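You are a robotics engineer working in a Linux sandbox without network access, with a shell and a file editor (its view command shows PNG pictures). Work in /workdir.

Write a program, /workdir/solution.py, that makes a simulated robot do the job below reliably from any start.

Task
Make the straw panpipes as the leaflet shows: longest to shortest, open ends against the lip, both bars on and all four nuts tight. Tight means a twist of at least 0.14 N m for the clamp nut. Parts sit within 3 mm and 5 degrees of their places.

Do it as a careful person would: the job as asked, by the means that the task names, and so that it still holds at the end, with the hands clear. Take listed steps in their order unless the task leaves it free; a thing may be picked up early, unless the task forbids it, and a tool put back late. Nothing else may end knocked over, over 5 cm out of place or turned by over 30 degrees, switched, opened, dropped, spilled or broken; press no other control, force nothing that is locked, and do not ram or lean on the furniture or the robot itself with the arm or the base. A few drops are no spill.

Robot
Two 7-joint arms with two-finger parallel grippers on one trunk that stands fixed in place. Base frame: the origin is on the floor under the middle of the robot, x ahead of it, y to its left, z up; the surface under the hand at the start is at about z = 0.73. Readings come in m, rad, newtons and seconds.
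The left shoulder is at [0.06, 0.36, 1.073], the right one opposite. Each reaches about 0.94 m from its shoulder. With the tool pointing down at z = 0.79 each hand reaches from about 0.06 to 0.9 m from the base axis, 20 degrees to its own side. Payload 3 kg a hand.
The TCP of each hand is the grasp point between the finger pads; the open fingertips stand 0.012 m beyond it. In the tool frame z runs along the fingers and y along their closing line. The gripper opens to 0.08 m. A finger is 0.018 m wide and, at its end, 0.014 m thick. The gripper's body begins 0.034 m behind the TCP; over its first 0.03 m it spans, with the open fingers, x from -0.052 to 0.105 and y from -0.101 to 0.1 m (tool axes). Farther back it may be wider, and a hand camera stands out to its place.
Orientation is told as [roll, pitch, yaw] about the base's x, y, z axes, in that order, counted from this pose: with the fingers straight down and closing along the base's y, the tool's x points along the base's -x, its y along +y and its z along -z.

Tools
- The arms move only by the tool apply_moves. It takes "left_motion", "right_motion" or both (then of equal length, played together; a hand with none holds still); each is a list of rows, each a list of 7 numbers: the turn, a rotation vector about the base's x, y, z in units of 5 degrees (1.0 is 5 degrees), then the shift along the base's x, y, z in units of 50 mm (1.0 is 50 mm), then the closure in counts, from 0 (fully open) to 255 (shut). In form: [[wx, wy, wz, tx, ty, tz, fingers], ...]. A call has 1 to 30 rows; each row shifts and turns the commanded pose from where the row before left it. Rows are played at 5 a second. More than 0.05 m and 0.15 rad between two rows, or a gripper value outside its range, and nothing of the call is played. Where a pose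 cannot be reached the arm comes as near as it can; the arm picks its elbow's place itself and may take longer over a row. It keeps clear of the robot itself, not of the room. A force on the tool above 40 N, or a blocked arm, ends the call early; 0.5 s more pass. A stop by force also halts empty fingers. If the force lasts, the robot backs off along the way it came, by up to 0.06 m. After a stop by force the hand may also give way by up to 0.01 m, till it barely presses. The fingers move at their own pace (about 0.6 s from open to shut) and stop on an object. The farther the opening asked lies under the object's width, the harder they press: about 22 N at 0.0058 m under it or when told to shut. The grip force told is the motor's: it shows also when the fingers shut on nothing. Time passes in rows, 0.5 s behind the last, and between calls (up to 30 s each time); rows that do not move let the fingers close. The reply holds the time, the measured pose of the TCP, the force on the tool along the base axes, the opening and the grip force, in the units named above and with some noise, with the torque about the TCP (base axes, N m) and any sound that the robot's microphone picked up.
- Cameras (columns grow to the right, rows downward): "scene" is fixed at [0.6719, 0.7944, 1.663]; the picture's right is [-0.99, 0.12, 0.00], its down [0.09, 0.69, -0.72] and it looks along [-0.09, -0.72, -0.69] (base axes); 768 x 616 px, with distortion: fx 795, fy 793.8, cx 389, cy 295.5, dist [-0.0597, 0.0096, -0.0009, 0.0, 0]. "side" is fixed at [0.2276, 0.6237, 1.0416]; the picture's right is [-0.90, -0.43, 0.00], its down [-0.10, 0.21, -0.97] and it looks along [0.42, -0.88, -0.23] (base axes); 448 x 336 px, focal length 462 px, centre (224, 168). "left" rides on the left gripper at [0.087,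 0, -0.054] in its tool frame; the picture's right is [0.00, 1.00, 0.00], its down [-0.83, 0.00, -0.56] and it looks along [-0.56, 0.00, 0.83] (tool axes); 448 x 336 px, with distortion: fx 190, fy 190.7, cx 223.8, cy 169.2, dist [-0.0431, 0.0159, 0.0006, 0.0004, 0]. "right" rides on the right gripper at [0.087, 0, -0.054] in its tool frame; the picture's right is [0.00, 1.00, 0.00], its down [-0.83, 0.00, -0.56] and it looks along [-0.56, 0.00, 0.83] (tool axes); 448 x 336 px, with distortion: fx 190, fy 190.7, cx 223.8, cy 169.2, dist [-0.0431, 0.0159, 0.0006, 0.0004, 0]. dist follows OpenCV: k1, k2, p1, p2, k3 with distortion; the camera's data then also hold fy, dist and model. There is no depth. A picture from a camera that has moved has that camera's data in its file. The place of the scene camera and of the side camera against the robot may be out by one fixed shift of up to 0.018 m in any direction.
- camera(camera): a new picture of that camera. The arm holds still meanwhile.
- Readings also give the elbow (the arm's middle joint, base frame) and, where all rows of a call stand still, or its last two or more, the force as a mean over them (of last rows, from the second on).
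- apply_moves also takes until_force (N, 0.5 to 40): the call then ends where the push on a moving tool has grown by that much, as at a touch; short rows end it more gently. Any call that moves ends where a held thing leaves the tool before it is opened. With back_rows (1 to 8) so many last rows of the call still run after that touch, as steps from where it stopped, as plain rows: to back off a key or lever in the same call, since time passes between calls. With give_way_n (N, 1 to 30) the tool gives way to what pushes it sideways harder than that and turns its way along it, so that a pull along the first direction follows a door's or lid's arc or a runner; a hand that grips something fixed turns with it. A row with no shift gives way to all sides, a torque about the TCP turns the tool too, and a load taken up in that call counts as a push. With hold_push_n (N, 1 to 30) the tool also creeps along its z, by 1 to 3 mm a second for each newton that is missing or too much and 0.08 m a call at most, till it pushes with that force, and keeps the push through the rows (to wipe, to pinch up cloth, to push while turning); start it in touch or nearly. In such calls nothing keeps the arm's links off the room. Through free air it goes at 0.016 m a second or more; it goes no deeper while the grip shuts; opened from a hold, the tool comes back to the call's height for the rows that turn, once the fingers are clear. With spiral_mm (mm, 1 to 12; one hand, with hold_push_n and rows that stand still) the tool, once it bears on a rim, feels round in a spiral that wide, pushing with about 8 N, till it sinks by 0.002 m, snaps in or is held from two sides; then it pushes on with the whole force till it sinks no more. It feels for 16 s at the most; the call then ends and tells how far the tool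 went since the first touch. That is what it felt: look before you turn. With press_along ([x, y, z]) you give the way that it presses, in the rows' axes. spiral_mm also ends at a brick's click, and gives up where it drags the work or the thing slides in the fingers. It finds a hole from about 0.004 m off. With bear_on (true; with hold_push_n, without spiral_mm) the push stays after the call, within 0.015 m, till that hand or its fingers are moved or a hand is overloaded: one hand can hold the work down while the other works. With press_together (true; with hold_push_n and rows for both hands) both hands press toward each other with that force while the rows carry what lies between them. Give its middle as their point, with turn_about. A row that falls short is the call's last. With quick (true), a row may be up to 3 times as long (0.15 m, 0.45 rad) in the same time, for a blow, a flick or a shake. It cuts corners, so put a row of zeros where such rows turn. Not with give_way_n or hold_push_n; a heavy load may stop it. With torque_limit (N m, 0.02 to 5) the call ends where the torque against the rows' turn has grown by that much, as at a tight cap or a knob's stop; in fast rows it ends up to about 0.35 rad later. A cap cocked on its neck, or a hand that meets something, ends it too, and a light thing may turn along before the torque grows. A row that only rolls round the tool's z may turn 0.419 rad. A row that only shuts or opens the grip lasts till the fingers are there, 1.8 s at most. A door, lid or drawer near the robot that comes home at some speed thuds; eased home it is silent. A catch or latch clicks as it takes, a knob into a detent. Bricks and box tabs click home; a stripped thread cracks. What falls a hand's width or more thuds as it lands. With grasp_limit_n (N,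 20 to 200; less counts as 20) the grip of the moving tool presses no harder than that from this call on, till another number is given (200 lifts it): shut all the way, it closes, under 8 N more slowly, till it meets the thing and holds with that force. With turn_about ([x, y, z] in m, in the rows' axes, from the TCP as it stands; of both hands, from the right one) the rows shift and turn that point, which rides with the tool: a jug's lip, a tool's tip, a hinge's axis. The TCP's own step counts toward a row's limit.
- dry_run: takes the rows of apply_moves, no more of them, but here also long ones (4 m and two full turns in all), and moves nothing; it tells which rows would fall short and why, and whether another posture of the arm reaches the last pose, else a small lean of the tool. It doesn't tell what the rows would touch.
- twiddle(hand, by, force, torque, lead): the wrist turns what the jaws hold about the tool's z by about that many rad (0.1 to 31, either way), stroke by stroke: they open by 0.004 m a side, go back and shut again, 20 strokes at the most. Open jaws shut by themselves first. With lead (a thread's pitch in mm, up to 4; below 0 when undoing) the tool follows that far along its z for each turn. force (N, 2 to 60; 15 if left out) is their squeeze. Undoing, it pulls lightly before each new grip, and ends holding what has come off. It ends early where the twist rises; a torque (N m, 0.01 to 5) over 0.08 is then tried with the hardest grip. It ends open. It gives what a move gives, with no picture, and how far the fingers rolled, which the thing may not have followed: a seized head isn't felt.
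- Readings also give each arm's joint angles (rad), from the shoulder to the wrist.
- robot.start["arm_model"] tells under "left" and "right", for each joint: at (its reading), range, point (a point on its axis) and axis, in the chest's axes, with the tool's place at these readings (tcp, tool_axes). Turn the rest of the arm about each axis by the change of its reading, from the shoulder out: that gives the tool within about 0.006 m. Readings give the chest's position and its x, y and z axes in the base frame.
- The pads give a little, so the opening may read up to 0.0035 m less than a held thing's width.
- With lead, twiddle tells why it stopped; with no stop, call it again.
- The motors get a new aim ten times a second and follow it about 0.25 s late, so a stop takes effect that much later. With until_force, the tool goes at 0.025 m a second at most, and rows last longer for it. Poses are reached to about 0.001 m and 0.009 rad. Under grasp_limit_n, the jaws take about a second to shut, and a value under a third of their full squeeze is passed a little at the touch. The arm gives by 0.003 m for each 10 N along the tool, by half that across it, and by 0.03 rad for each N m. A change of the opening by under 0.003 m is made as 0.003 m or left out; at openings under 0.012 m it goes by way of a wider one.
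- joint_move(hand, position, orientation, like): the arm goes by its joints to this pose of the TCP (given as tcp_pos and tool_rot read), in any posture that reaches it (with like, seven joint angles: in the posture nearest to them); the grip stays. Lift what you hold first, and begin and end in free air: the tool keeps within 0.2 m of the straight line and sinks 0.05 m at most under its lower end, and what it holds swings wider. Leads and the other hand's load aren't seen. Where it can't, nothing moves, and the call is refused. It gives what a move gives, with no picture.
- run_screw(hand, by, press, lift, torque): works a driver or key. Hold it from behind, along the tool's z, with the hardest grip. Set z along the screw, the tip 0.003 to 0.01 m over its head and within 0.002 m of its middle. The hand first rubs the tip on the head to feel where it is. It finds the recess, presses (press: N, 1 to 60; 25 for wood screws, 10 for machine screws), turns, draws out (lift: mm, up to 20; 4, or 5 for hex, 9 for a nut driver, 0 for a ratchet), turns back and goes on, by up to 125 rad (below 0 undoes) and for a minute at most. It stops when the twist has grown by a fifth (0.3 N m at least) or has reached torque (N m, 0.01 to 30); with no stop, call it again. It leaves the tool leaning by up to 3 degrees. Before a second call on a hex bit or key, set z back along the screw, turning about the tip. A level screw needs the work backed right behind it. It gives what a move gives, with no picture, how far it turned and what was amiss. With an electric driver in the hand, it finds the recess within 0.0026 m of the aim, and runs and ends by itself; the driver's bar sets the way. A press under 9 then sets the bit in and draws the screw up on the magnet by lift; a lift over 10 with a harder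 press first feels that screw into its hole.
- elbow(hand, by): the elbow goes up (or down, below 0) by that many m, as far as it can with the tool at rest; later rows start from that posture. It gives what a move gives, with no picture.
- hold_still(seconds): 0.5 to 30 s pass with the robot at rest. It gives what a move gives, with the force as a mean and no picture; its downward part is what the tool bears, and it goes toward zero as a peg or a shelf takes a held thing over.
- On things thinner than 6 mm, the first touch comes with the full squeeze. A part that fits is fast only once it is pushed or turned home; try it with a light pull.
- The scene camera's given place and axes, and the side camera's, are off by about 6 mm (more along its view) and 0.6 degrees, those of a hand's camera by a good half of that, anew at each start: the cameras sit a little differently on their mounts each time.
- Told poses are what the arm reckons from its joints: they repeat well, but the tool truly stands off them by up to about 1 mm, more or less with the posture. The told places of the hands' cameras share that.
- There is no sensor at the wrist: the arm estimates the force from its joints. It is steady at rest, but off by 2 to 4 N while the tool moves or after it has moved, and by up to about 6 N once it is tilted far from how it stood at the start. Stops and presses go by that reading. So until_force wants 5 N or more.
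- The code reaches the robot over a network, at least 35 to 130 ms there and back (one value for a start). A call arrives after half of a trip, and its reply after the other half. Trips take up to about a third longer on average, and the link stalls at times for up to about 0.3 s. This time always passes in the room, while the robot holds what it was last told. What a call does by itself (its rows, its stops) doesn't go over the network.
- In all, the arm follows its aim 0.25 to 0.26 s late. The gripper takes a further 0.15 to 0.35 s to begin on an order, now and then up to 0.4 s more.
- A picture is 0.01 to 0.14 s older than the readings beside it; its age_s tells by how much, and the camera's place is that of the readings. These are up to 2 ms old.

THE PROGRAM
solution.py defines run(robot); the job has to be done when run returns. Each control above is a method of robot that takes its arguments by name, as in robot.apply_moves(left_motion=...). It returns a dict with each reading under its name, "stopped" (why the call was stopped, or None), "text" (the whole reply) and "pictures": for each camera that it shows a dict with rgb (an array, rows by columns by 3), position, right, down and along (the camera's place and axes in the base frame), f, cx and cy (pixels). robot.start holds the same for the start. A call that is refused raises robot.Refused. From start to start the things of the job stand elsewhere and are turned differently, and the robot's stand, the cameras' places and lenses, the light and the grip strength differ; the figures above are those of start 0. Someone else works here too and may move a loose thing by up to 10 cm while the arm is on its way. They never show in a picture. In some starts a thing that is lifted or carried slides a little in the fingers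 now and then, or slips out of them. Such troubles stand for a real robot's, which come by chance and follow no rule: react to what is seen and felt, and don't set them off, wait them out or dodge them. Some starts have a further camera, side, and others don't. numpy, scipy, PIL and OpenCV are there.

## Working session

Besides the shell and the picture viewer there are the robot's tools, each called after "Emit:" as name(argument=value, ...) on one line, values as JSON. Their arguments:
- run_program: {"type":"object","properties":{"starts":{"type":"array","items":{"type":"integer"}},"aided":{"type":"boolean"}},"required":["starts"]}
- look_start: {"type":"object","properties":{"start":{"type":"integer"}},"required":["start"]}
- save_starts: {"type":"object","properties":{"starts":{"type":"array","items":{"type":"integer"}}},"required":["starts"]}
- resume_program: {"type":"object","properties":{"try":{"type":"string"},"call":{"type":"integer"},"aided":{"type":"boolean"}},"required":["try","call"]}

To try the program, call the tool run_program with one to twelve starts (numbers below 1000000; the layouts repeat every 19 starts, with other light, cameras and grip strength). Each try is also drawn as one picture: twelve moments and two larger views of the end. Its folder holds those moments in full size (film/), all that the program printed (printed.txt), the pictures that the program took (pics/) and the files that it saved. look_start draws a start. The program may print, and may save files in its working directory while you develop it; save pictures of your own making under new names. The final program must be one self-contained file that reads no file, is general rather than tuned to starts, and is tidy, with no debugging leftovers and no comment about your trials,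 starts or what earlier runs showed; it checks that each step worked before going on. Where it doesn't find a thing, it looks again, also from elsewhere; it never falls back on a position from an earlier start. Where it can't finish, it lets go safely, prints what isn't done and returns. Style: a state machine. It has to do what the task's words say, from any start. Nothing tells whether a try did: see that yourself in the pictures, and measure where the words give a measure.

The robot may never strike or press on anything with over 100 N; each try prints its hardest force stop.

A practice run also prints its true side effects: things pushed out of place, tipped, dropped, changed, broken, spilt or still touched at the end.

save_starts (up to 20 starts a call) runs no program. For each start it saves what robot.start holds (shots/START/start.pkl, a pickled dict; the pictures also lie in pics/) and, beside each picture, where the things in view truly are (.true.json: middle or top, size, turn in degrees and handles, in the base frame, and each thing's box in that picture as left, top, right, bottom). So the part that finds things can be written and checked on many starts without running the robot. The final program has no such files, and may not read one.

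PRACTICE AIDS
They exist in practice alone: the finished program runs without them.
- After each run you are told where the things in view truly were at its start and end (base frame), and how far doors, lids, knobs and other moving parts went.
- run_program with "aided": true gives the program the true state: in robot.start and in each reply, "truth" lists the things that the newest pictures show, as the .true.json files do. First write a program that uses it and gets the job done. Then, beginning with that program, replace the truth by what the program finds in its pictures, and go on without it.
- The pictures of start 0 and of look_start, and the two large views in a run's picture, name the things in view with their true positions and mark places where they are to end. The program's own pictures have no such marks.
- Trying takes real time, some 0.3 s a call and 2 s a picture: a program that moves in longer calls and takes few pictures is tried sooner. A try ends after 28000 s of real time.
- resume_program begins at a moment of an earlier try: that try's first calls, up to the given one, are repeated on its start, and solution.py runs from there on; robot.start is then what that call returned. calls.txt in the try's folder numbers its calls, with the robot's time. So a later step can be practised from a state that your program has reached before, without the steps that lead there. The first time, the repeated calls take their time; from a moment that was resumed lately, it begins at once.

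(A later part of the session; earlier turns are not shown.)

```bash
cd /workdir; cat src/a_base.py src/d_arm.py
```

```text
"""Builds the straw panpipes: eleven straws, two clamp bars and four nuts.

The job is a state machine (class Job). Its hub, `inspect`, looks at the frame and picks the first step that is
not done yet; every step goes back there, also when it went wrong. Lengths are in m, angles in rad.
Frame coordinates start at the middle of the row of letter labels; x runs along the straws, y to the longest one.
"""
from collections import Counter, namedtuple
from itertools import chain

import cv2
import numpy as np
from scipy.ndimage import gaussian_filter1d, uniform_filter1d
from scipy.optimize import least_squares
from scipy.spatial.transform import Rotation

DEG = np.pi / 180
UP = np.array([0.0, 0.0, 1.0])
TABLE_Z = 0.73

# ---------------------------------------------------------------------------------------------- the kit

# Hue (degrees), half its range and the least saturation of each colour.
COLOURS = {"red": (1, 13, 0.58), "orange": (25, 9, 0.70), "yellow": (48, 10, 0.65), "green": (138, 35, 0.38),
           "blue": (211, 25, 0.42), "purple": (275, 27, 0.32), "pink": (-22, 20, 0.25)}
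NOTES = ["red", "orange", "yellow", "green", "blue", "purple", "pink", "red", "orange", "yellow", "green"]
SLOT_Y = 0.12 - 0.024 * np.arange(11)
LABELS = np.c_[np.zeros(11), SLOT_Y, np.zeros(11)]
# The middle of the ink of the letters G, A, B, C, D, E and F sharp on their labels.
INK = np.array([[-0.12, 0.44, 0], [-0.27, 0.19, 0], [0.03, 0.56, 0], [0.08, 0.92, 0], [0.05, 0.58, 0],
                [-0.08, 0.99, 0], [0.30, 0.66, 0]]) / 1000
LETTERS = LABELS + INK[np.arange(11) % 7]
PLATE = 0.006               # the labels lie this far over the table
LIP_X = 0.0153
LEAFLET_X, LEAFLET_HALF_WIDTH, LEAFLET_LEAN = 0.213, 0.24, 30 * DEG

STRAW_LENGTHS = [0.219, 0.195, 0.174, 0.164, 0.146, 0.130, 0.116, 0.109, 0.097, 0.087, 0.082]
STRAW_RADIUS, STRAW_BORE, PLUG = 0.006, 0.0053, 0.008
STRAW_Z = 0.012             # the axis of a straw that lies in its notches

# Studs in the order in which their nuts go on; each bar names its right and its left stud.
STUDS = np.array([[0.1732, 0.1476, 0], [0.0296, 0.1476, 0], [0.0747, -0.1476, 0], [0.0296, -0.1476, 0]])
STUD_NAMES = ["rear left", "front left", "rear right", "front right"]
BARS = {"white": (3, 1), "black": (2, 0)}
BAR_WIDTH, BAR_HEIGHT, BAR_END, BAR_HOLE = 0.016, 0.010, 0.011, 0.0039
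BAR_Z, STUD_Z = 0.028, 0.039  # the top of a seated bar, and of a stud

NUT_RADIUS, KNOB, NUT_HOLE, COLLAR_RADIUS = 0.0102, 0.010, 0.0029, 0.0068
NUT_STAND = 0.009           # from the middle of a nut's red knob down to the foot of its brass collar
NUT_Z = 0.043               # the middle of the knob of a nut that has just caught the thread
THREAD_PITCH = 0.001
FREE_TURN = 35.5            # from there, a nut meets the bar after six turns; so far it surely runs free
TIGHT = 0.14

# ---------------------------------------------------------------------------------------------- the robot

TOOL_DOWN = np.diag([-1.0, 1.0, -1.0])
CAMERA_PLACE = np.array([0.087, 0.0, -0.054])
CAMERA_TILT = 34.18 * DEG
CAMERA_AXES = np.array([[0, 1, 0], [-np.cos(CAMERA_TILT), 0, -np.sin(CAMERA_TILT)],
                        [-np.sin(CAMERA_TILT), 0, np.cos(CAMERA_TILT)]]).T
HAND_CORNERS = np.array([[0.03, 0.101, -0.034], [0.03, -0.101, -0.034], [-0.03, 0.101, -0.034],
                         [-0.03, -0.101, -0.034], [-0.052, 0, -0.034], [0.105, 0.02, -0.034], [0.105, -0.02, -0.034]])
WRIST_BACK, WRIST_ASIDE, ARM_LENGTH = 0.207, 0.088, 0.712
FINGERTIP, FINGER_WIDTH = 0.012, 0.018
OPEN, SHUT = 0.08, 0.0
TRAVEL_Z = TABLE_Z + 0.09


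class Hitch(Exception):
    """A step did not work out; the job looks again and has another try."""


class GiveUp(Exception):
    """The job cannot go on."""


# ---------------------------------------------------------------------------------------------- geometry

def unit(v):
    return v / np.linalg.norm(v, axis=-1, keepdims=True)


def wrap(angle):
    return (angle + np.pi) % (2 * np.pi) - np.pi


def ramp(x, width):
    """A soft step from 0 to 1 round x = 0."""
    return np.clip(0.5 + x / width, 0, 1)


def direction(yaw, rise=0.0):
    return np.array([np.cos(yaw) * np.cos(rise), np.sin(yaw) * np.cos(rise), np.sin(rise)])


def bearing(v):
    return np.arctan2(v[1], v[0])


def spin(yaw):
    return Rotation.from_euler("z", yaw).as_matrix()


def tool_axes(pitch, yaw):
    """The tool's axes. A pitch below 0 points the fingers away from the camera's side."""
    return Rotation.from_euler("yz", [pitch, yaw]).as_matrix() @ TOOL_DOWN


def tip_drop(pitch):
    """How far the lowest edge of the fingertips lies under the TCP."""
    return FINGERTIP * np.cos(pitch) + FINGER_WIDTH / 2 * abs(np.sin(pitch))


def place(pose, points):
    """Base coordinates of points given in those of a pose (x, y, z, yaw)."""
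    return np.asarray(points, float) @ spin(pose[3]).T + pose[:3]


def local(pose, points):
    return (np.asarray(points, float) - pose[:3]) @ spin(pose[3])


def grid(xs, ys, z=0.0):
    x, y = np.meshgrid(xs, ys, indexing="ij")
    return np.stack([x, y, np.full_like(x, z)], -1)


def span(half, step):
    """Evenly spaced values from -half to half, with 0 among them."""
    count = int(round(half / step))
    return np.arange(-count, count + 1) * step


def box(image, rows, columns):
    return cv2.blur(image, (int(columns) // 2 * 2 + 1, int(rows) // 2 * 2 + 1), borderType=cv2.BORDER_CONSTANT)


def shifted(image, rows, columns):
    """At each place the value that lies so many rows and columns farther on."""
    matrix = np.float32([[1, 0, -columns], [0, 1, -rows]])
    return cv2.warpAffine(image, matrix, image.shape[::-1])


def tempered(pixels):
    """Misses in pixels, with the large ones made smaller so that a few stray points do not spoil a fit."""
    return pixels * np.sqrt(2 / (1 + np.sqrt(1 + (pixels / 0.3) ** 2)))


def longest_run(flags):
    """The first index, and the length, of the longest stretch of true values."""
    changes = np.flatnonzero(np.diff(np.r_[0, flags, 0]))
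    return max(zip(changes[::2], changes[1::2] - changes[::2]), key=lambda run: run[1], default=(0, 0))


def peak(score):
    index = np.unravel_index(np.argmax(score), score.shape)
    return score[index], index


# ---------------------------------------------------------------------------------------------- pictures

class View:
    """A picture of a hand's camera, with the camera's place and what the gripper hides."""

    def __init__(self, picture, tcp, opening, correction, wood):
        self.rgb = np.asarray(picture["rgb"], np.float32)
        self.wood = wood
        self.focal = np.array([picture["f"], picture.get("fy", picture["f"])])
        self.centre = np.array([picture["cx"], picture["cy"]])
        self.lens = np.array(picture.get("dist", np.zeros(5)), float)
        told = np.array([picture["right"], picture["down"], picture["along"]]).T
        self.tool = Rotation.from_matrix(told).as_matrix() @ CAMERA_AXES.T
        self.tcp = np.array(tcp, float)
        self.correct(correction)
        self.free = self._free_of_gripper(opening)
        self.hsv = cv2.cvtColor(cv2.GaussianBlur(self.rgb, (0, 0), 0.7) / 255, cv2.COLOR_RGB2HSV)

    def correct(self, correction):
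        """Shifts and turns the camera on its mount by the six numbers of a calibration."""
        told = self.tool @ CAMERA_AXES
        self.eye = self.tcp + self.tool @ CAMERA_PLACE + told @ correction[:3]
        self.axes = told @ Rotation.from_rotvec(correction[3:]).as_matrix()

    def _free_of_gripper(self, opening):
        free = np.ones(self.rgb.shape[:2], np.float32)
        pad = [(0.0, 0.012), (0.015, 0.012), (0.0, -0.011), (0.019, -0.011)]
        knuckle = [(0.007, -0.008), (0.019, -0.004), (0.012, -0.040), (0.035, -0.040)]
        for side in (1, -1):
            for part, half in ((pad, 0.0105), (knuckle, 0.013)):
                corners = np.array([(x, side * (opening / 2 + y), z) for y, z in part for x in (half, -half)])
                outline = self.project(corners @ self.tool.T + self.tcp).round().astype(np.int32)
                cv2.fillConvexPoly(free, cv2.convexHull(outline), 0)
        free[-22:] = 0
        return cv2.erode(free, np.ones((5, 5)), borderValue=0)

    def project(self, points):
        p = (np.asarray(points, float) - self.eye) @ self.axes
        x, y = (np.clip(p[..., i] / np.maximum(p[..., 2], 1e-4), -2, 2) for i in (0, 1))
        k1, k2, p1, p2, k3 = self.lens
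        r2 = x * x + y * y
        radial = 1 + r2 * (k1 + r2 * (k2 + r2 * k3))
        bent = [x * radial + 2 * p1 * x * y + p2 * (r2 + 2 * x * x),
                y * radial + p1 * (r2 + 2 * y * y) + 2 * p2 * x * y]
        return np.stack(bent, -1) * self.focal + self.centre

    def ray(self, pixel):
        matrix = np.array([[self.focal[0], 0, self.centre[0]], [0, self.focal[1], self.centre[1]], [0, 0, 1]])
        flat = cv2.undistortPoints(np.reshape(pixel, (1, 1, 2)).astype(float), matrix, self.lens).ravel()
        return unit(self.axes @ np.r_[flat, 1])

    @staticmethod
    def at_pixels(image, pixels, smooth=cv2.INTER_LINEAR):
        table = pixels.reshape(len(pixels), -1, 2).astype(np.float32)
        return cv2.remap(image, table, None, smooth).reshape(pixels.shape[:-1] + image.shape[2:])

    def at(self, image, points):
        """The values of an image of this view at points in the room; 0 outside of it."""
        return self.at_pixels(image, self.project(points))

    def sees(self, points):
        return self.at(self.free, points) > 0.99

    def likeness(self, colour):
        """For each pixel, from 0 to 1, how well it shows a colour."""
        hue, half, least = COLOURS[colour]
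        h, s, v = cv2.split(self.hsv)
        fit = ramp(half - np.abs((h - hue + 180) % 360 - 180), 5) * ramp(v - 0.09, 0.04)
        if colour == "pink":
            fit *= ramp(0.66 - s, 0.08)
        if colour == "orange":  # the frame's wood has the same hue, but is paler or much darker
            least = self.wood + 0.1
            fit *= ramp(v - 0.2, 0.08)
        fit *= ramp(s - least, 0.08)
        return (fit * self.free).astype(np.float32)

    def edges(self, pixels, normals, reach):
        """Moves each pixel along its normal to the strongest step in colour; tells also where there is one."""
        steps = span(reach + 2, 0.25)
        lines = pixels[:, None] + steps[None, :, None] * normals[:, None]
        beside = normals[:, None, ::-1] * [1, -1]
        profile = np.mean([self.at_pixels(self.rgb, lines + k * beside, cv2.INTER_CUBIC) for k in (-1, 0, 1)], 0)
        slope = 4 * gaussian_filter1d(profile, 3, axis=1, order=1)
        grey = slope.mean(-1)
        strength = np.sqrt(((slope - grey[..., None]) ** 2).sum(-1) + 0.3 * grey ** 2)
        best = 8 + np.argmax(strength[:, 8:-8], 1)
        before, top, after = (strength[np.arange(len(best)), best + k] for k in (-1, 0, 1))
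        found = (top >= before) & (top >= after) & (top > 1.5) & (self.at_pixels(self.free, lines).min(1) > 0)
        offset = steps[best] + 0.125 * (before - after) / np.minimum(before - 2 * top + after, -1e-9)
        return pixels + np.where(found, offset, 0)[:, None] * normals, found


def fit_outline(views, outline, guess, trust, reaches=(4, 2.5, 1.5)):
    """Fits a model to the edges in some views.

    outline(values, eye) gives points on the model's edges and the edges' directions; trust is how far each value
    may be off the guess. Returns the values and the share of the visible points that lie on an edge."""
    guess, trust = np.array(guess, float), np.array(trust, float)
    values = guess
    for reach in reaches:
        matches, visible = [], 0
        for view in views:
            points, tangents = outline(values, view.eye)
            pixels = view.project(points)
            normals = unit(view.project(points + 1e-4 * tangents) - pixels)[:, ::-1] * [1, -1]
            edges, found = view.edges(pixels, normals, reach)
            matches.append((view, edges, normals, found))
            visible += view.sees(points).sum()

        def misses(scaled):
            trial = guess + scaled * trust
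            off = [((view.project(outline(trial, view.eye)[0]) - edges) * normals).sum(1)[found]
                   for view, edges, normals, found in matches]
            return np.r_[tempered(np.concatenate(off)), 0.6 * scaled]

        result = least_squares(misses, (values - guess) / trust, max_nfev=20)
        values = guess + result.x * trust
    return values, (np.abs(result.fun[:-len(guess)]) < tempered(0.8)).sum() / max(visible, 1)


def best_shift(views, outline, guess, shifts):
    """The guess, moved by that one of the shifts which puts its outline on the strongest edges."""
    score = 0.0
    for view in views:
        soft = cv2.GaussianBlur(np.log(view.rgb + 15), (0, 0), 1.0)
        slopes = [np.gradient(soft, axis=axis) * view.free[..., None] for axis in (1, 0)]
        points, tangents = outline(guess, view.eye)
        runs = unit(view.project(points + 1e-4 * tangents) - view.project(points))
        for point, run in zip(points, runs):
            strength = np.sqrt(np.linalg.norm(slopes[0] * run[1] - slopes[1] * run[0], axis=-1)).astype(np.float32)
            score = score + view.at(strength, point + shifts)
    return np.r_[guess[:3] + shifts[peak(score)[1]], guess[3:]]


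def best_strip(maps, rate, angles):
    """Turns top-down maps through some angles and rates them, rows along the strip.

    Returns the best score, its place in pixels from the maps' middle, and the angle."""
    shape = np.array(maps[0].shape)
    size = int(np.hypot(*shape)) // 2 * 2 + 1
    best = (-np.inf, None, None)
    for angle in angles:
        turn = spin(angle)[:2, :2]
        matrix = np.c_[turn, (shape - 1) / 2 - turn @ [size // 2, size // 2]][::-1][:, [1, 0, 2]]
        turned = [cv2.warpAffine(m, matrix, (size, size), flags=cv2.INTER_LINEAR | cv2.WARP_INVERSE_MAP) for m in maps]
        score, index = peak(rate(*turned))
        if score > best[0]:
            best = (score, turn @ (np.array(index) - size // 2), angle)
    return best


# ---------------------------------------------------------------------------------------------- the frame

def match_labels(view, guess, reach, turn):
    """The pose, within reach and turn of a guess, at which the labels' colours fit best; and their number."""
    step = 0.001 if reach < 0.03 else 0.002
    xs, ys = span(reach + 0.025, step), span(reach + 0.13, step)
    images = {colour: view.likeness(colour) for colour in COLOURS}
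    best = (0.0, guess)
    for yaw in guess[3] + span(turn, 2 * DEG):
        pose = np.r_[guess[:3], yaw]
        pixels = view.project(place(pose, grid(xs, ys)))
        fits = {}
        for colour, image in images.items():
            flat = view.at_pixels(image, pixels)
            fits[colour] = box(flat, 0.017 / step, 0.017 / step) - shifted(box(flat, 0.008 / step, 0.017 / step),
                                                                           -0.016 / step, 0)
        score = sum(shifted(fits[colour], 0, y / step) for colour, y in zip(NOTES, SLOT_Y))
        score[np.abs(xs) > reach] = 0
        score[:, np.abs(ys) > reach] = 0
        top, (i, j) = peak(score)
        if top > best[0]:
            best = (top, np.r_[place(pose, [xs[i], ys[j], 0]), yaw])
    return best[1], best[0]


def find_letters(view, pose):
    """The numbers of the labels whose letters can be made out near a pose, and the pixels of those letters."""
    patch = grid(span(0.0075, 0.0003), span(0.0075, 0.0003))
    square, circle = np.abs(patch).max(-1), np.linalg.norm(patch, axis=-1)
    border = (square > 0.0064) & (circle < 0.0092)
    window = np.clip((0.0075 - square) / 0.001, 0, 1) * np.clip((0.0092 - circle) / 0.001, 0, 1)
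    shading = np.dstack([np.ones_like(square), 100 * patch[..., :2]])
    numbers, pixels = [], []
    for number, letter in enumerate(LETTERS):
        middle = letter
        for _ in range(4):
            points = place(pose, middle + patch)
            if not view.sees(points).all():
                break
            colours = view.at_pixels(view.rgb, view.project(points), cv2.INTER_CUBIC)
            paper = np.median(colours[border], 0)
            light = colours @ paper / (paper @ paper + 1e-6)
            ink = 1 - light / np.maximum(shading @ np.linalg.lstsq(shading[border], light[border], rcond=None)[0], 0.1)
            darkest = np.percentile(ink, 95)
            if darkest < 0.1 or light[border].std() > 0.22:
                break
            weight = np.clip(ink - 0.2 * darkest, 0, None) * window
            middle = middle + np.tensordot(weight, patch, 2) / weight.sum()
        else:
            if np.linalg.norm(middle - letter) < 0.003:
                numbers.append(number)
                pixels.append(view.project(place(pose, middle)))
    return numbers, np.reshape(pixels, (-1, 2))


def locate_frame(view, guess, reach=0.015, loose=False):
    """The frame's pose near a guess, with the numbers and pixels of its letters; None if too few are seen.

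    The guess's yaw is taken as nearly right, unless it is called loose."""
    pose, count = match_labels(view, guess, reach, 0.0)
    if count < 1.5:
        return None
    for _ in range(2):
        numbers, pixels = find_letters(view, pose)
        if len(numbers) < 3:
            return None

        def misses(v):
            off = view.project(place(np.r_[v[:2], pose[2], v[2]], LETTERS[numbers])) - pixels
            return np.r_[off.ravel(), 0.3 * wrap(v[2] - guess[3]) / (0.1 if loose else 0.002)]

        fit = least_squares(misses, pose[[0, 1, 3]], loss="cauchy", f_scale=0.4, x_scale=1e-3)
        pose = np.r_[fit.x[:2], pose[2], fit.x[2]]
    if np.median(np.abs(fit.fun)) > 1.5:
        return None
    return pose, numbers, pixels


def calibrate(sightings, pose):
    """The camera's correction and the frame's pose that agree best with letters seen from several sides."""
    def misses(v):
        off = []
        for view, numbers, pixels in sightings:
            view.correct(v[:6])
            off.append((view.project(place(v[6:], LETTERS[numbers])) - pixels).ravel())
        known = np.r_[v[:3] / 0.004, v[3:6] / 0.006, (v[8] - TABLE_Z - PLATE) / 0.0003]
        return np.concatenate(off + [0.5 * known])

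    fit = least_squares(misses, np.r_[np.zeros(6), pose], loss="soft_l1", f_scale=0.5, x_scale=1e-3)
    return fit.x[:6], fit.x[6:], np.median(np.abs(fit.fun))


def frame_yaw(view, pose):
    """The frame's yaw, from the direction of the straight edges on it; the labels need not be in view."""
    cells = grid(np.arange(-0.012, 0.19, 0.0007), span(0.165, 0.0007), STRAW_Z + 0.004)
    points = place(pose, cells)
    near = np.linalg.norm((points - view.eye)[..., :2], axis=-1) < 0.14
    usable = view.sees(points) & near & (cells[..., 0] < 0.12 + cells[..., 1] / 3)
    usable = cv2.erode(usable.astype(np.uint8), np.ones((7, 7))) > 0
    flat = cv2.GaussianBlur(np.sqrt(view.at(view.rgb, points)), (0, 0), 1)
    rows, columns = np.nonzero(usable)
    along, across = (np.gradient(flat, axis=axis)[usable] for axis in (0, 1))
    turns = span(9 * DEG, 0.15 * DEG)
    sharpness = np.zeros(len(turns))
    for n, turn in enumerate(turns):
        for slope, lines in ((along, rows + turn * columns), (across, columns - turn * rows)):
            bins = (lines + 100.5).astype(int)
            sharpness[n] += sum((np.bincount(bins, slope[:, c]) ** 2).sum() for c in range(3))
    return pose[3] + turns[np.argmax(gaussian_filter1d(sharpness, 2))]


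# ---------------------------------------------------------------------------------------------- an arm
# A pose of the hand is five numbers: the TCP, the pitch and the yaw. The yaw counts on past a half turn.

def raised(pose, height):
    return pose + np.r_[0, 0, height, 0, 0]


def above(pose):
    return raised(pose, max(TRAVEL_Z - pose[2], 0))


def carried(rod, before, after):
    """Where a straw or bar is once the hand that holds it has gone from one pose to another."""
    turn = tool_axes(*after[3:]) @ tool_axes(*before[3:]).T
    axis = turn @ direction(*rod[3:])
    return np.r_[after[:3] + turn @ (rod[:3] - before[:3]), bearing(axis), np.arcsin(axis[2])]


def pose_to_bring(rod, pose, goal):
    """The pose of the hand that brings a straw or bar, held as rod at pose, to a goal."""
    turned = pose + np.r_[0, 0, 0, rod[4] - goal[4], wrap(goal[3] - rod[3])]
    return turned + np.r_[goal[:3] - carried(rod, pose, turned)[:3], 0, 0]


def upright_pitch(nut, pose):
    """The pitch at which a nut that is gripped in a pose comes nearest to standing on its collar."""
    axis = nut_axis(nut)
    if abs(axis @ direction(pose[4] + np.pi / 2)) > 0.6:  # gripped by its faces, it cannot be tipped
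        return pose[3] + np.pi
    return pose[3] - np.arctan2(axis @ direction(pose[4]), axis[2])


class Arm:
    """One arm: what it was last told, what it last read, and its camera."""

    PLAY = np.array([0.003, 0.003, 0.003, 0.0, 0.012])

    def __init__(self, robot, name):
        self.robot, self.name, self.reply = robot, name, robot.start
        self.side = 1 if name == "left" else -1
        self.shoulder = np.add(robot.start["chest position"], robot.start["arm_model"][name]["point"][0])
        self.opening, self.pose = OPEN, np.zeros(5)
        self.correction, self.wood, self.calibrated = np.zeros(6), 0.6, False
        self._aim_where_it_is()

    def read(self, key):
        return np.array(self.reply[f"{self.name}_{key}"])

    @property
    def tcp(self):
        return self.read("tcp_pos")

    @property
    def now(self):
        """The pose as it is measured."""
        _, pitch, yaw = self.read("tool_rot")
        return np.r_[self.tcp, pitch, self.pose[4] + wrap(yaw - self.pose[4])]

    @property
    def holds_something(self):
        return self.opening == SHUT and self.read("grip_width") > 0.005

    def _aim_where_it_is(self):
        roll, pitch, yaw = self.read("tool_rot")
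        self.axes = Rotation.from_euler("xyz", [roll, pitch, yaw]).as_matrix() @ TOOL_DOWN
        self.pose = np.r_[self.tcp, pitch, 0.0]
        self.pose[4] = self.middle_yaw(self.tcp) + wrap(yaw - self.middle_yaw(self.tcp))

    def _trim(self):
        """Sees to it that the next move makes up for most of what the hand has landed off its goal."""
        miss = np.clip(self.now - self.pose, -self.PLAY, self.PLAY)
        self.pose = self.pose + 0.7 * miss
        self.axes = spin(0.7 * miss[4]) @ self.axes

    def heading(self, point):
        return bearing(point[:3] - self.shoulder)

    def middle_yaw(self, point):
        """The yaw that has the last joint in the middle of its range."""
        return self.heading(point) - self.side * 45 * DEG

    def wound(self, pose):
        """The same pose, with that count of its yaw which suits the last joint."""
        return np.r_[pose[:4], self.middle_yaw(pose) + wrap(pose[4] - self.middle_yaw(pose))]

    def reaches(self, pose):
        fingers = tool_axes(*pose[3:])[:, 2]
        flange = pose[:3] - WRIST_BACK * fingers - self.shoulder
        wrist = flange - WRIST_ASIDE * unit(flange - fingers * (flange @ fingers))
        return np.linalg.norm(wrist) < ARM_LENGTH and abs(wrap(pose[4] - self.middle_yaw(pose))) < 150 * DEG

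    def within_reach(self, pose):
        """The pose, drawn toward the shoulder as far as need be."""
        pose = self.wound(pose)
        for _ in range(60):
            if self.reaches(pose):
                break
            pose[:3] -= 0.01 * direction(self.heading(pose))
        return pose

    def follow(self, waypoints, step=0.045, settle=1, **options):
        """Goes through poses on straight lines. Tells whether it got through without a stop."""
        poses, start = [], self.pose
        for goal in waypoints:
            change = goal - start
            only_rolls = not change[:4].any() and start[3] == 0
            count = max(np.linalg.norm(change[:3]) / step, np.linalg.norm(change[3:]) / (0.4 if only_rolls else 0.135))
            poses += list(start + np.outer(np.linspace(0, 1, int(np.ceil(count)) + 1)[1:], change))
            start = goal
        poses += [start] * (settle if poses else 1)
        closure = 255 * (1 - self.opening / OPEN)
        for first in range(0, len(poses), 30):
            rows = []
            for pose in poses[first:first + 30]:
                axes = tool_axes(*pose[3:])
                turn = Rotation.from_matrix(axes @ self.axes.T).as_rotvec()
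                rows.append(np.r_[turn / (5 * DEG), (pose[:3] - self.pose[:3]) / 0.05, closure].round(6).tolist())
                self.pose, self.axes = pose.copy(), axes
            try:
                self.reply = self.robot.apply_moves(**{f"{self.name}_motion": rows}, **options)
            except self.robot.Refused as refusal:
                self._aim_where_it_is()
                raise Hitch(f"a move of the {self.name} hand was refused: {refusal}") from None
            if self.reply["stopped"]:
                self._aim_where_it_is()
                return False
        return True

    def push(self, *waypoints, **options):
        """A move in touch with something: the hand need not get to the end, but must not be stopped."""
        if not self.follow(waypoints, **options):
            raise Hitch(f"the {self.name} hand was stopped: {self.reply['stopped']}")

    def go(self, *waypoints, **options):
        """A move through free air."""
        for _ in range(3):
            self.push(*waypoints, **options)
            if np.linalg.norm(self.tcp - self.pose[:3]) < 0.004:
                return self._trim()
            self._aim_where_it_is()
            waypoints = waypoints[-1:]
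        raise Hitch(f"the {self.name} hand does not get to {np.round(waypoints[-1][:3], 3)}")

    def feel(self, goal):
        """A slow move among things, which ends at a touch. Tells whether it got to the goal."""
        arrived = self.follow([goal], step=0.005, until_force=9)
        if arrived:
            self._trim()
        return arrived

    def creep(self, goal):
        if not self.feel(goal):
            raise Hitch(f"something is in the way of the {self.name} hand")

    def home_in(self, goal):
        """Creeps to a pose over and over, till the hand is there as nearly as its joints allow."""
        for _ in range(5):
            self.creep(goal)
            if (np.abs(self.now - goal)[[0, 1, 4]] < [0.0005, 0.0005, 0.002]).all():
                break

    def rise(self):
        """Goes straight up, out of the way of all that lies on the table."""
        if self.pose[2] < TRAVEL_Z - 0.005:
            self.push(raised(self.pose, TRAVEL_Z - self.pose[2]), step=0.015, settle=0)

    def turn(self, angle):
        """Turns the hand about the vertical through its TCP."""
        self.push(self.pose + [0, 0, 0, 0, angle], settle=0)

    def grip(self, opening, **options):
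        self.opening = opening
        self.push(**options)

    def twist(self, angle):
        """Turns the hand a little, and gives the torque about the vertical on it afterwards."""
        self.turn(angle)
        return self.read("torque")[2]

    def look(self):
        picture = self.robot.camera(camera=self.name)["pictures"][self.name]
        return View(picture, self.tcp, float(self.read("grip_width")), self.correction, self.wood)

    def pose_to_see(self, target, distance, pitch, yaw):
        axes = tool_axes(pitch, yaw)
        return self.wound(np.r_[target - axes @ (distance * CAMERA_AXES[:, 2] + CAMERA_PLACE), pitch, yaw])
```

```bash
cd /workdir; cat src/b_parts.py
```

```text
def top_down(view, z, step):
    """Points on a level plane round the place that a view looks at."""
    ahead = view.axes[:, 2]
    middle = view.eye + ahead * (z - view.eye[2]) / ahead[2]
    half = 1.15 * (view.eye[2] - z)
    return middle + grid(span(half, step), span(half, step)), middle


# ---------------------------------------------------------------------------------------------- straws
# A straw is given by five numbers: the middle of its open end, and the yaw and rise of the way to its plug.

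def seat_of_straw(frame, number):
    return np.r_[place(frame, [LIP_X, SLOT_Y[number], STRAW_Z]), frame[3], 0.0]


def point_on(rod, distance):
    return rod[:3] + np.multiply.outer(distance, direction(*rod[3:]))


def spot_straw(view, number, allowed):
    """Searches a whole view for a straw, where allowed(view, points, colour) lets it. Gives its rough pose."""
    step, length = 0.002, STRAW_LENGTHS[number] - PLUG
    points, middle = top_down(view, TABLE_Z + 0.016, step)
    colour = view.likeness(NOTES[number])
    flat = view.at(colour, points) * allowed(view, points, NOTES[number])
    cut_off = np.maximum(flat, ~view.sees(points))

    def rate(body, beyond):
        core, cap = box(body, length / step, 3), box(beyond, 7, 3)
        ends = sum(shifted(cap, side * (length / 2 + 0.017) / step, 0) for side in (1, -1))
        return core - 0.4 * (shifted(core, 0, 8) + shifted(core, 0, -8)) - 0.4 * ends

    score, offset, yaw = best_strip([flat, cut_off], rate, np.arange(0, 180, 2.5) * DEG)
    if score < 0.62:
        return None
    cells = grid(span(0.45 * length, 0.001), span(0.012, 0.001))
    points = place(np.r_[middle + np.r_[offset * step, 0], yaw], cells).reshape(-1, 3)
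    weights = view.at(colour, points)
    centre = np.average(points, 0, weights)
    yaw = bearing(np.linalg.eigh(np.cov(points[:, :2].T, aweights=weights))[1][:, 1])
    ends = []
    for turn in (yaw, yaw + np.pi):
        beyond = length / 2 + span(0.03, 0.001)
        lines = place(np.r_[centre, turn], grid(beyond, [-0.013, -0.002, 0.002, 0.013]))
        body = view.at(colour, lines) * allowed(view, lines, NOTES[number])
        last = np.argmax(np.cumsum(body[:, 1:3].mean(1) - 0.5)[:-12])
        pale = uniform_filter1d(view.at(view.rgb, lines).min(-1), 3, axis=0)[last + 2:last + 11]
        plug = (pale[:, 1:3].mean(1) / (pale[:, [0, 3]].max(1) + 10)).max()
        ends.append((plug, np.r_[centre + beyond[last] * direction(turn), wrap(turn + np.pi), 0.0]))
    return min(ends, key=lambda end: end[0])[1]


def straw_outline(length):
    distances = np.arange(0.005, length - PLUG - 0.004, 0.003)

    def outline(straw, eye):
        axis = direction(*straw[3:])
        toward = eye - straw[:3] - axis * ((eye - straw[:3]) @ axis)
        lean = STRAW_RADIUS / np.linalg.norm(toward)
        front, side = unit(toward), np.cross(axis, unit(toward))
        sides = [point_on(straw, distances) + STRAW_RADIUS * (lean * front + k * np.sqrt(1 - lean ** 2) * side)
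                 for k in (1, -1)]
        return np.vstack(sides), np.tile(axis, (2 * len(distances), 1))

    return outline


def rim_outline(straw, eye):
    """The arc at which a straw's open end is seen to end and, if one can look into it, the near edge of its bore."""
    axis, toward = direction(*straw[3:]), eye - straw[:3]
    front = unit(toward - axis * (toward @ axis))
    angles = span(60 * DEG, 15 * DEG)
    radial = np.outer(np.cos(angles), front) + np.outer(np.sin(angles), np.cross(axis, front))
    radii = [-STRAW_RADIUS, STRAW_BORE] if toward @ axis < -0.1 * toward @ front else [STRAW_RADIUS]
    return straw[:3] + np.vstack([r * radial for r in radii]), np.tile(np.cross(axis, radial), (len(radii), 1))


def with_open_end(view, straw, number, reach):
    """The straw, shifted along itself to where a view shows the rim of its open end; None if it shows none."""
    distances = np.arange(-reach - 0.012, reach + 0.03, 0.00025)
    axis, toward = direction(*straw[3:]), view.eye - straw[:3]
    front = unit(toward - axis * (toward @ axis))
    lines = (point_on(straw, distances) + STRAW_RADIUS * front)[:, None] + np.outer(span(0.003, 0.0015),
                                                                                    np.cross(axis, front))
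    first, length = longest_run(uniform_filter1d(view.at(view.likeness(NOTES[number]), lines).mean(1), 7) > 0.3)
    if length < 32 or first < 8 or distances[first] > reach:
        return None
    mouth = 2 * STRAW_RADIUS * max(-(toward @ axis), 0) / (toward @ front)
    near = distances[first] + mouth / 2 + span(mouth / 2 + 0.0015, 0.00025)
    return best_shift([view], rim_outline, straw, np.outer(near, axis))


def measure_straw(views, rough, number):
    """A straw's pose from a view from beside it and, last, one from over it; None if it is not there."""
    length = STRAW_LENGTHS[number]
    colours = [view.likeness(NOTES[number]) for view in views]
    sideways, heights = span(0.03, 0.0005), np.arange(0.004, 0.055, 0.0005) + TABLE_Z - rough[2]
    section = grid(sideways, heights)[..., [2, 0, 1]]
    stations = []
    for distance in np.linspace(0.022, min(length - 0.025, 0.13), 4):
        points = place(rough, section + np.multiply.outer(distance + span(0.006, 0.003), [1, 0, 0])[:, None, None])
        agreement = 1.0
        for view, colour in zip(views, colours):
            profile = view.at(colour, points).mean(0)
            ridge = 2 * uniform_filter1d(profile, 23, axis=0) - 1.7 * uniform_filter1d(profile, 47, axis=0)
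            agreement = agreement * np.maximum(ridge + uniform_filter1d(profile, 31, axis=0), 0)
        score, index = peak(agreement)
        if score > 0.5:
            stations.append(np.r_[distance, points[2][index]])
    if len(stations) < 2:
        return None
    stations = np.array(stations)
    slope, start = np.polyfit(stations[:, 0], stations[:, 1:], 1)
    straw = with_open_end(views[-1], np.r_[start, bearing(slope), np.arcsin(unit(slope)[2])], number, 0.025)
    if straw is None:
        return None
    straw, share = fit_outline(views, straw_outline(length), straw, [0.003, 0.003, 0.003, 0.04, 0.08])
    return with_open_end(views[-1], straw, number, 0.008) if share > 0.5 else None


def measure_held_straw(view, expected, number):
    """The pose of the straw in the fingers, which may have slid since it was gripped."""
    straw = with_open_end(view, expected, number, 0.025)
    if straw is None:
        return None
    straw, share = fit_outline([view], straw_outline(0.04), straw, [0.001, 0.001, 0.0005, 0.01, 0.02])
    return with_open_end(view, straw, number, 0.01) if share > 0.4 else None


def gap_to_lip(view, frame, number):
    """How far a straw that lies in its notches is from the lip; None if it does not lie in them."""
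    seat, length = seat_of_straw(frame, number), STRAW_LENGTHS[number]
    axis = point_on(seat, np.arange(0.025, length - PLUG, 0.002))
    seen = view.sees(axis)
    if seen.sum() < 10 or view.at(view.likeness(NOTES[number]), axis[seen]).mean() < 0.55:
        return None
    straw, share = fit_outline([view], straw_outline(length), seat, [1e-4, 0.002, 1e-5, 0.02, 1e-4], (3, 1.5))
    ends = local(frame, point_on(straw, np.array([0.0, length])))
    if share < 0.4 or np.abs(ends[:, 1] - SLOT_Y[number]).max() > 0.0028:
        return None
    straw = with_open_end(view, straw, number, 0.02)
    return None if straw is None else local(frame, straw[:3])[0] - LIP_X


# ---------------------------------------------------------------------------------------------- bars
# A bar is given by five numbers: the middle of the top of one hole, and the yaw and rise of the way to the other.

def hole_distance(name):
    right, left = STUDS[list(BARS[name])]
    return np.linalg.norm(left - right)


def seat_of_bar(frame, name):
    right, left = place(frame, STUDS[list(BARS[name])] + BAR_Z * UP)
    return np.r_[right, bearing(left - right), 0.0]


def bar_maps(view, points, name):
    """How bright (for the black bar: how dark) and how grey a view is at some points."""
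    rgb = view.at(view.rgb, points)
    shade = np.log(rgb.min(-1) + 10) if name == "white" else -np.log(rgb.max(-1) + 10)
    grey = ramp(0.3 - np.ptp(rgb, axis=-1) / (rgb.max(-1) + 10), 0.12) * view.sees(points)
    return [shade.astype(np.float32), grey.astype(np.float32)]


def bar_ridge(shade, grey):
    """From 0 to 1, how much each place of maps with 2 mm pixels looks like the middle of a bar along the rows."""
    core, flank = box(shade, 9, 5), box(shade, 9, 1)
    left, right = (core - np.minimum(shifted(flank, 0, 6 * k), shifted(flank, 0, 9 * k)) for k in (1, -1))
    return np.clip(np.minimum(left, right) / 0.25, 0, 1) * box(grey, 9, 5)


def spot_bar(view, name, allowed):
    """Searches a whole view for a bar. Gives its rough pose, from the hole that lies more to the right."""
    step, length = 0.002, hole_distance(name) + 2 * BAR_END
    points, middle = top_down(view, TABLE_Z + 0.023, step)
    shade, grey = bar_maps(view, points, name)

    def rate(*maps):
        ridge = bar_ridge(*maps)
        return box(ridge, length / step, 3) + 0.05 * box(ridge, length / step + 10, 7)

    score, offset, yaw = best_strip([shade, grey * allowed(points)], rate, np.arange(0, 180, 1.5) * DEG)
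    if score < 0.5:
        return None
    return np.r_[middle + np.r_[offset * step, 0] - hole_distance(name) / 2 * direction(yaw), yaw, 0.0]


def bar_outline(length, flat=True):
    """The edges of a bar's first end, of its sides over some length and, if it lies flat, of its first hole."""
    width, height = (BAR_WIDTH, BAR_HEIGHT) if flat else (BAR_HEIGHT, BAR_WIDTH)
    distances = np.arange(-0.007, length, 0.006)
    angles = np.arange(16 if flat else 0) * np.pi / 8

    def outline(bar, eye):
        along, across = direction(*bar[3:]), direction(bar[3] + np.pi / 2)
        radial = np.outer(np.cos(angles), along) + np.outer(np.sin(angles), across)
        points, tangents = [bar[:3] + BAR_HOLE * radial], [np.roll(radial, -4, 0)]
        edges = [(point_on(bar, -BAR_END) + np.outer(span(0.3 * width, 0.1 * width), across), across, -along)]
        edges += [(point_on(bar, distances) + side * width / 2, along, side) for side in (across, -across)]
        for edge, tangent, outward in edges:
            face_is_seen = (eye - edge[0]) @ outward > 0
            points += [edge, edge + face_is_seen * height * np.cross(across, along)]
            tangents.append(np.tile(tangent, (2 * len(edge), 1)))
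        return np.vstack(points), np.vstack(tangents)

    return outline


def measure_bar(views, rough):
    """A bar's pose from views over its first end, whether it lies flat or on its side; None if it is not there."""
    shifts = grid(span(0.02, 0.001), span(0.013, 0.001)) @ spin(rough[3]).T
    fits = []
    for flat in (True, False):
        heights = np.arange(TABLE_Z + (BAR_HEIGHT if flat else BAR_WIDTH), TABLE_Z + 0.06, 0.001) - rough[2]
        bar = best_shift(views, bar_outline(0.03, flat), rough, np.array([shifts + z * UP for z in heights]))
        for length in (0.05, 0.1, 0.16):
            bar, share = fit_outline(views, bar_outline(length, flat), bar, [0.003, 0.003, 0.004, 0.05, 0.06], (2.5, 1.5))
        fits.append((bar, share))
    bar, share = max(fits, key=lambda fit: fit[1])
    return bar if share > 0.6 else None


def measure_held_bar(view, expected):
    """The pose of the bar in the fingers, which may have slid since it was gripped."""
    shifts = grid(span(0.015, 0.00025), span(0.012, 0.001))[..., [0, 2, 1]] @ spin(expected[3]).T
    fits = [fit_outline([view], bar_outline(0.2), guess, [0.002, 0.002, 0.003, 0.01, 0.04], (3, 2, 1.5))
            for guess in (expected, best_shift([view], bar_outline(0.05), expected, shifts))]
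    bar, share = max(fits, key=lambda fit: fit[1])
    return bar if share > 0.55 else None


def bar_is_on(view, frame, name):
    """Whether a bar lies all along where its studs put it."""
    points = place(seat_of_bar(frame, name), grid(np.arange(0.01, hole_distance(name) - 0.01, 0.002), span(0.024, 0.002)))
    ridge = bar_ridge(*bar_maps(view, points, name))[:, 11:14].max(1)[view.sees(points[:, 12])]
    return len(ridge) > 60 and min(third.mean() for third in np.array_split(ridge, 3)) > 0.4


# ---------------------------------------------------------------------------------------------- nuts
# A nut is given by five numbers: the middle of its knob, and the turn about x and y that takes the vertical to its axis.

def nut_axis(nut):
    return Rotation.from_rotvec([nut[3], nut[4], 0]).apply(UP)


def nut_tilt(nut):
    """0 for a nut that stands on its collar, a quarter turn for one on its rim, a half turn if it is upside down."""
    return np.arccos(np.clip(nut_axis(nut)[2], -1, 1))


def nut_drop(tilt):
    """How far the lowest point of a nut lies under the middle of its knob."""
    upright, aslant = np.cos(tilt), abs(np.sin(tilt))
    return max(KNOB / 2 * abs(upright) + NUT_RADIUS * aslant, NUT_STAND * upright + COLLAR_RADIUS * aslant)


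def spot_nuts(view, allowed):
    """The rough places of the nuts in a view, where allowed(view, points, colour) lets them be."""
    points, _ = top_down(view, TABLE_Z + 0.013, 0.002)
    red, free = view.at(view.likeness("red"), points), allowed(view, points, "red")
    score = (box(red * free, 7, 7) - 1.2 * box(red, 21, 21) - 1.5 * box(red, 51, 51)) * free
    score *= box(view.sees(points).astype(np.float32), 15, 15) > 0.9
    tops = (score > 0.15) & (score == cv2.dilate(score, np.ones((11, 11))))
    return list(points[tops])


def red_of_nut(view, nut):
    """A stencil round a nut's middle: 1 where a view would show its red, -1 beside that and on its hole or collar."""
    angles = np.arange(24) * np.pi / 12
    circle, turn = np.c_[np.cos(angles), np.sin(angles), 0 * angles], Rotation.from_rotvec([nut[3], nut[4], 0])
    from_above = nut_axis(nut) @ (view.eye - nut[:3]) > 0
    layers = [(NUT_RADIUS + 0.003, NUT_STAND, -NUT_STAND, -1), (0.95 * NUT_RADIUS, KNOB / 2, -KNOB / 2, 1),
              (NUT_HOLE, KNOB / 2, KNOB / 2, -1) if from_above else (COLLAR_RADIUS, -KNOB / 2, -NUT_STAND, -1)]
    half = int(0.018 * view.focal[0] / ((nut[:3] - view.eye) @ view.axes[:, 2]))
    stencil = np.zeros((2 * half + 1, 2 * half + 1), np.float32)
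    for radius, top, foot, weight in layers:
        rims = nut[:3] + turn.apply(np.vstack([radius * circle + top * UP, radius * circle + foot * UP]))
        pixels = (view.project(rims) - view.project(nut[:3]) + half) * 16
        cv2.fillConvexPoly(stencil, cv2.convexHull(pixels.round().astype(np.int32)), weight, shift=4)
    return stencil / (stencil > 0).sum()


def red_without_holes(view):
    red, light = view.likeness("red"), view.hsv[..., 2]
    around = cv2.morphologyEx(red * light, cv2.MORPH_CLOSE, np.ones((15, 15)))
    return red * ramp(light / (around + 0.01) - 0.7, 0.2)


def nut_outline(nut, eye):
    toward = eye - nut[:3]
    axis = nut_axis(nut)
    front = unit(toward - axis * (toward @ axis))
    side = np.cross(axis, front)
    angles = (np.arange(20) + 0.5) * np.pi / 10
    radial = np.outer(np.cos(angles), front) + np.outer(np.sin(angles), side)
    round_about = np.cross(axis, radial)
    faces = np.where(radial @ toward > NUT_RADIUS, -0.5, 0.5)
    points = [NUT_RADIUS * radial + KNOB * np.outer(faces, axis), NUT_RADIUS * np.array([side, -side]),
              NUT_HOLE * radial[::2] + KNOB / 2 * axis]
    return nut[:3] + np.vstack(points), np.vstack([round_about, [axis, axis], round_about[::2]])


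def measure_nut(views, rough):
    """A nut's pose from two or more views; None if there is none near the rough place."""
    heights = TABLE_Z + np.arange(0.004, 0.065, 0.001)
    sight = (rough - views[0].eye) / (rough - views[0].eye)[2]
    points = grid(span(0.02, 0.001), span(0.02, 0.001)) + (rough + np.outer(heights - rough[2], sight))[:, None, None]
    sights, fits = [(view, red_without_holes(view), view.project(points)) for view in views], []
    for tilt, count in ((0, 1), (20, 6), (45, 12), (70, 12), (90, 24), (120, 12), (150, 8), (180, 1)):
        buried = heights < TABLE_Z + nut_drop(tilt * DEG) - 0.002
        for yaw in np.arange(count) * 2 * np.pi / count:
            lean = tilt * DEG * direction(yaw)[:2]
            match = np.mean([view.at_pixels(cv2.filter2D(red, -1, red_of_nut(view, np.r_[rough, lean])), pixels)
                             for view, red, pixels in sights], 0)
            score, index = peak(match - buried[:, None, None])
            fits.append((score, np.r_[points[index], lean]))
    best, nut = max(fits, key=lambda fit: fit[0])
    if best < 0.62:
        return None
    if nut_tilt(nut) < 30 * DEG or fits[0][0] > best - 0.03:
        nut, share = fit_outline(views, nut_outline, fits[0][1], [0.003, 0.003, 0.003, 0.25, 0.25])
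        return nut if share > 0.5 else None
    return nut


def measure_held_nut(view, offset, pitch):
    """How far the nut in the fingers lies off an offset in the tool's axes; None if it has slid or tipped."""
    axis = view.tool @ tool_axes(pitch, 0)[2]
    lean = np.cross(UP, axis)
    expected = np.r_[view.tcp + view.tool @ offset, lean[:2] / np.sinc(np.arccos(axis[2]) / np.pi)]
    nut, share = fit_outline([view], nut_outline, expected, [0.001, 0.001, 0.0001, 0.03, 0.03])
    shift = (nut - expected)[:3] @ view.tool * [1, 0, 1]
    return shift if share > 0.5 and np.linalg.norm(shift) < 0.002 and nut_axis(nut) @ axis > np.cos(7 * DEG) else None
```

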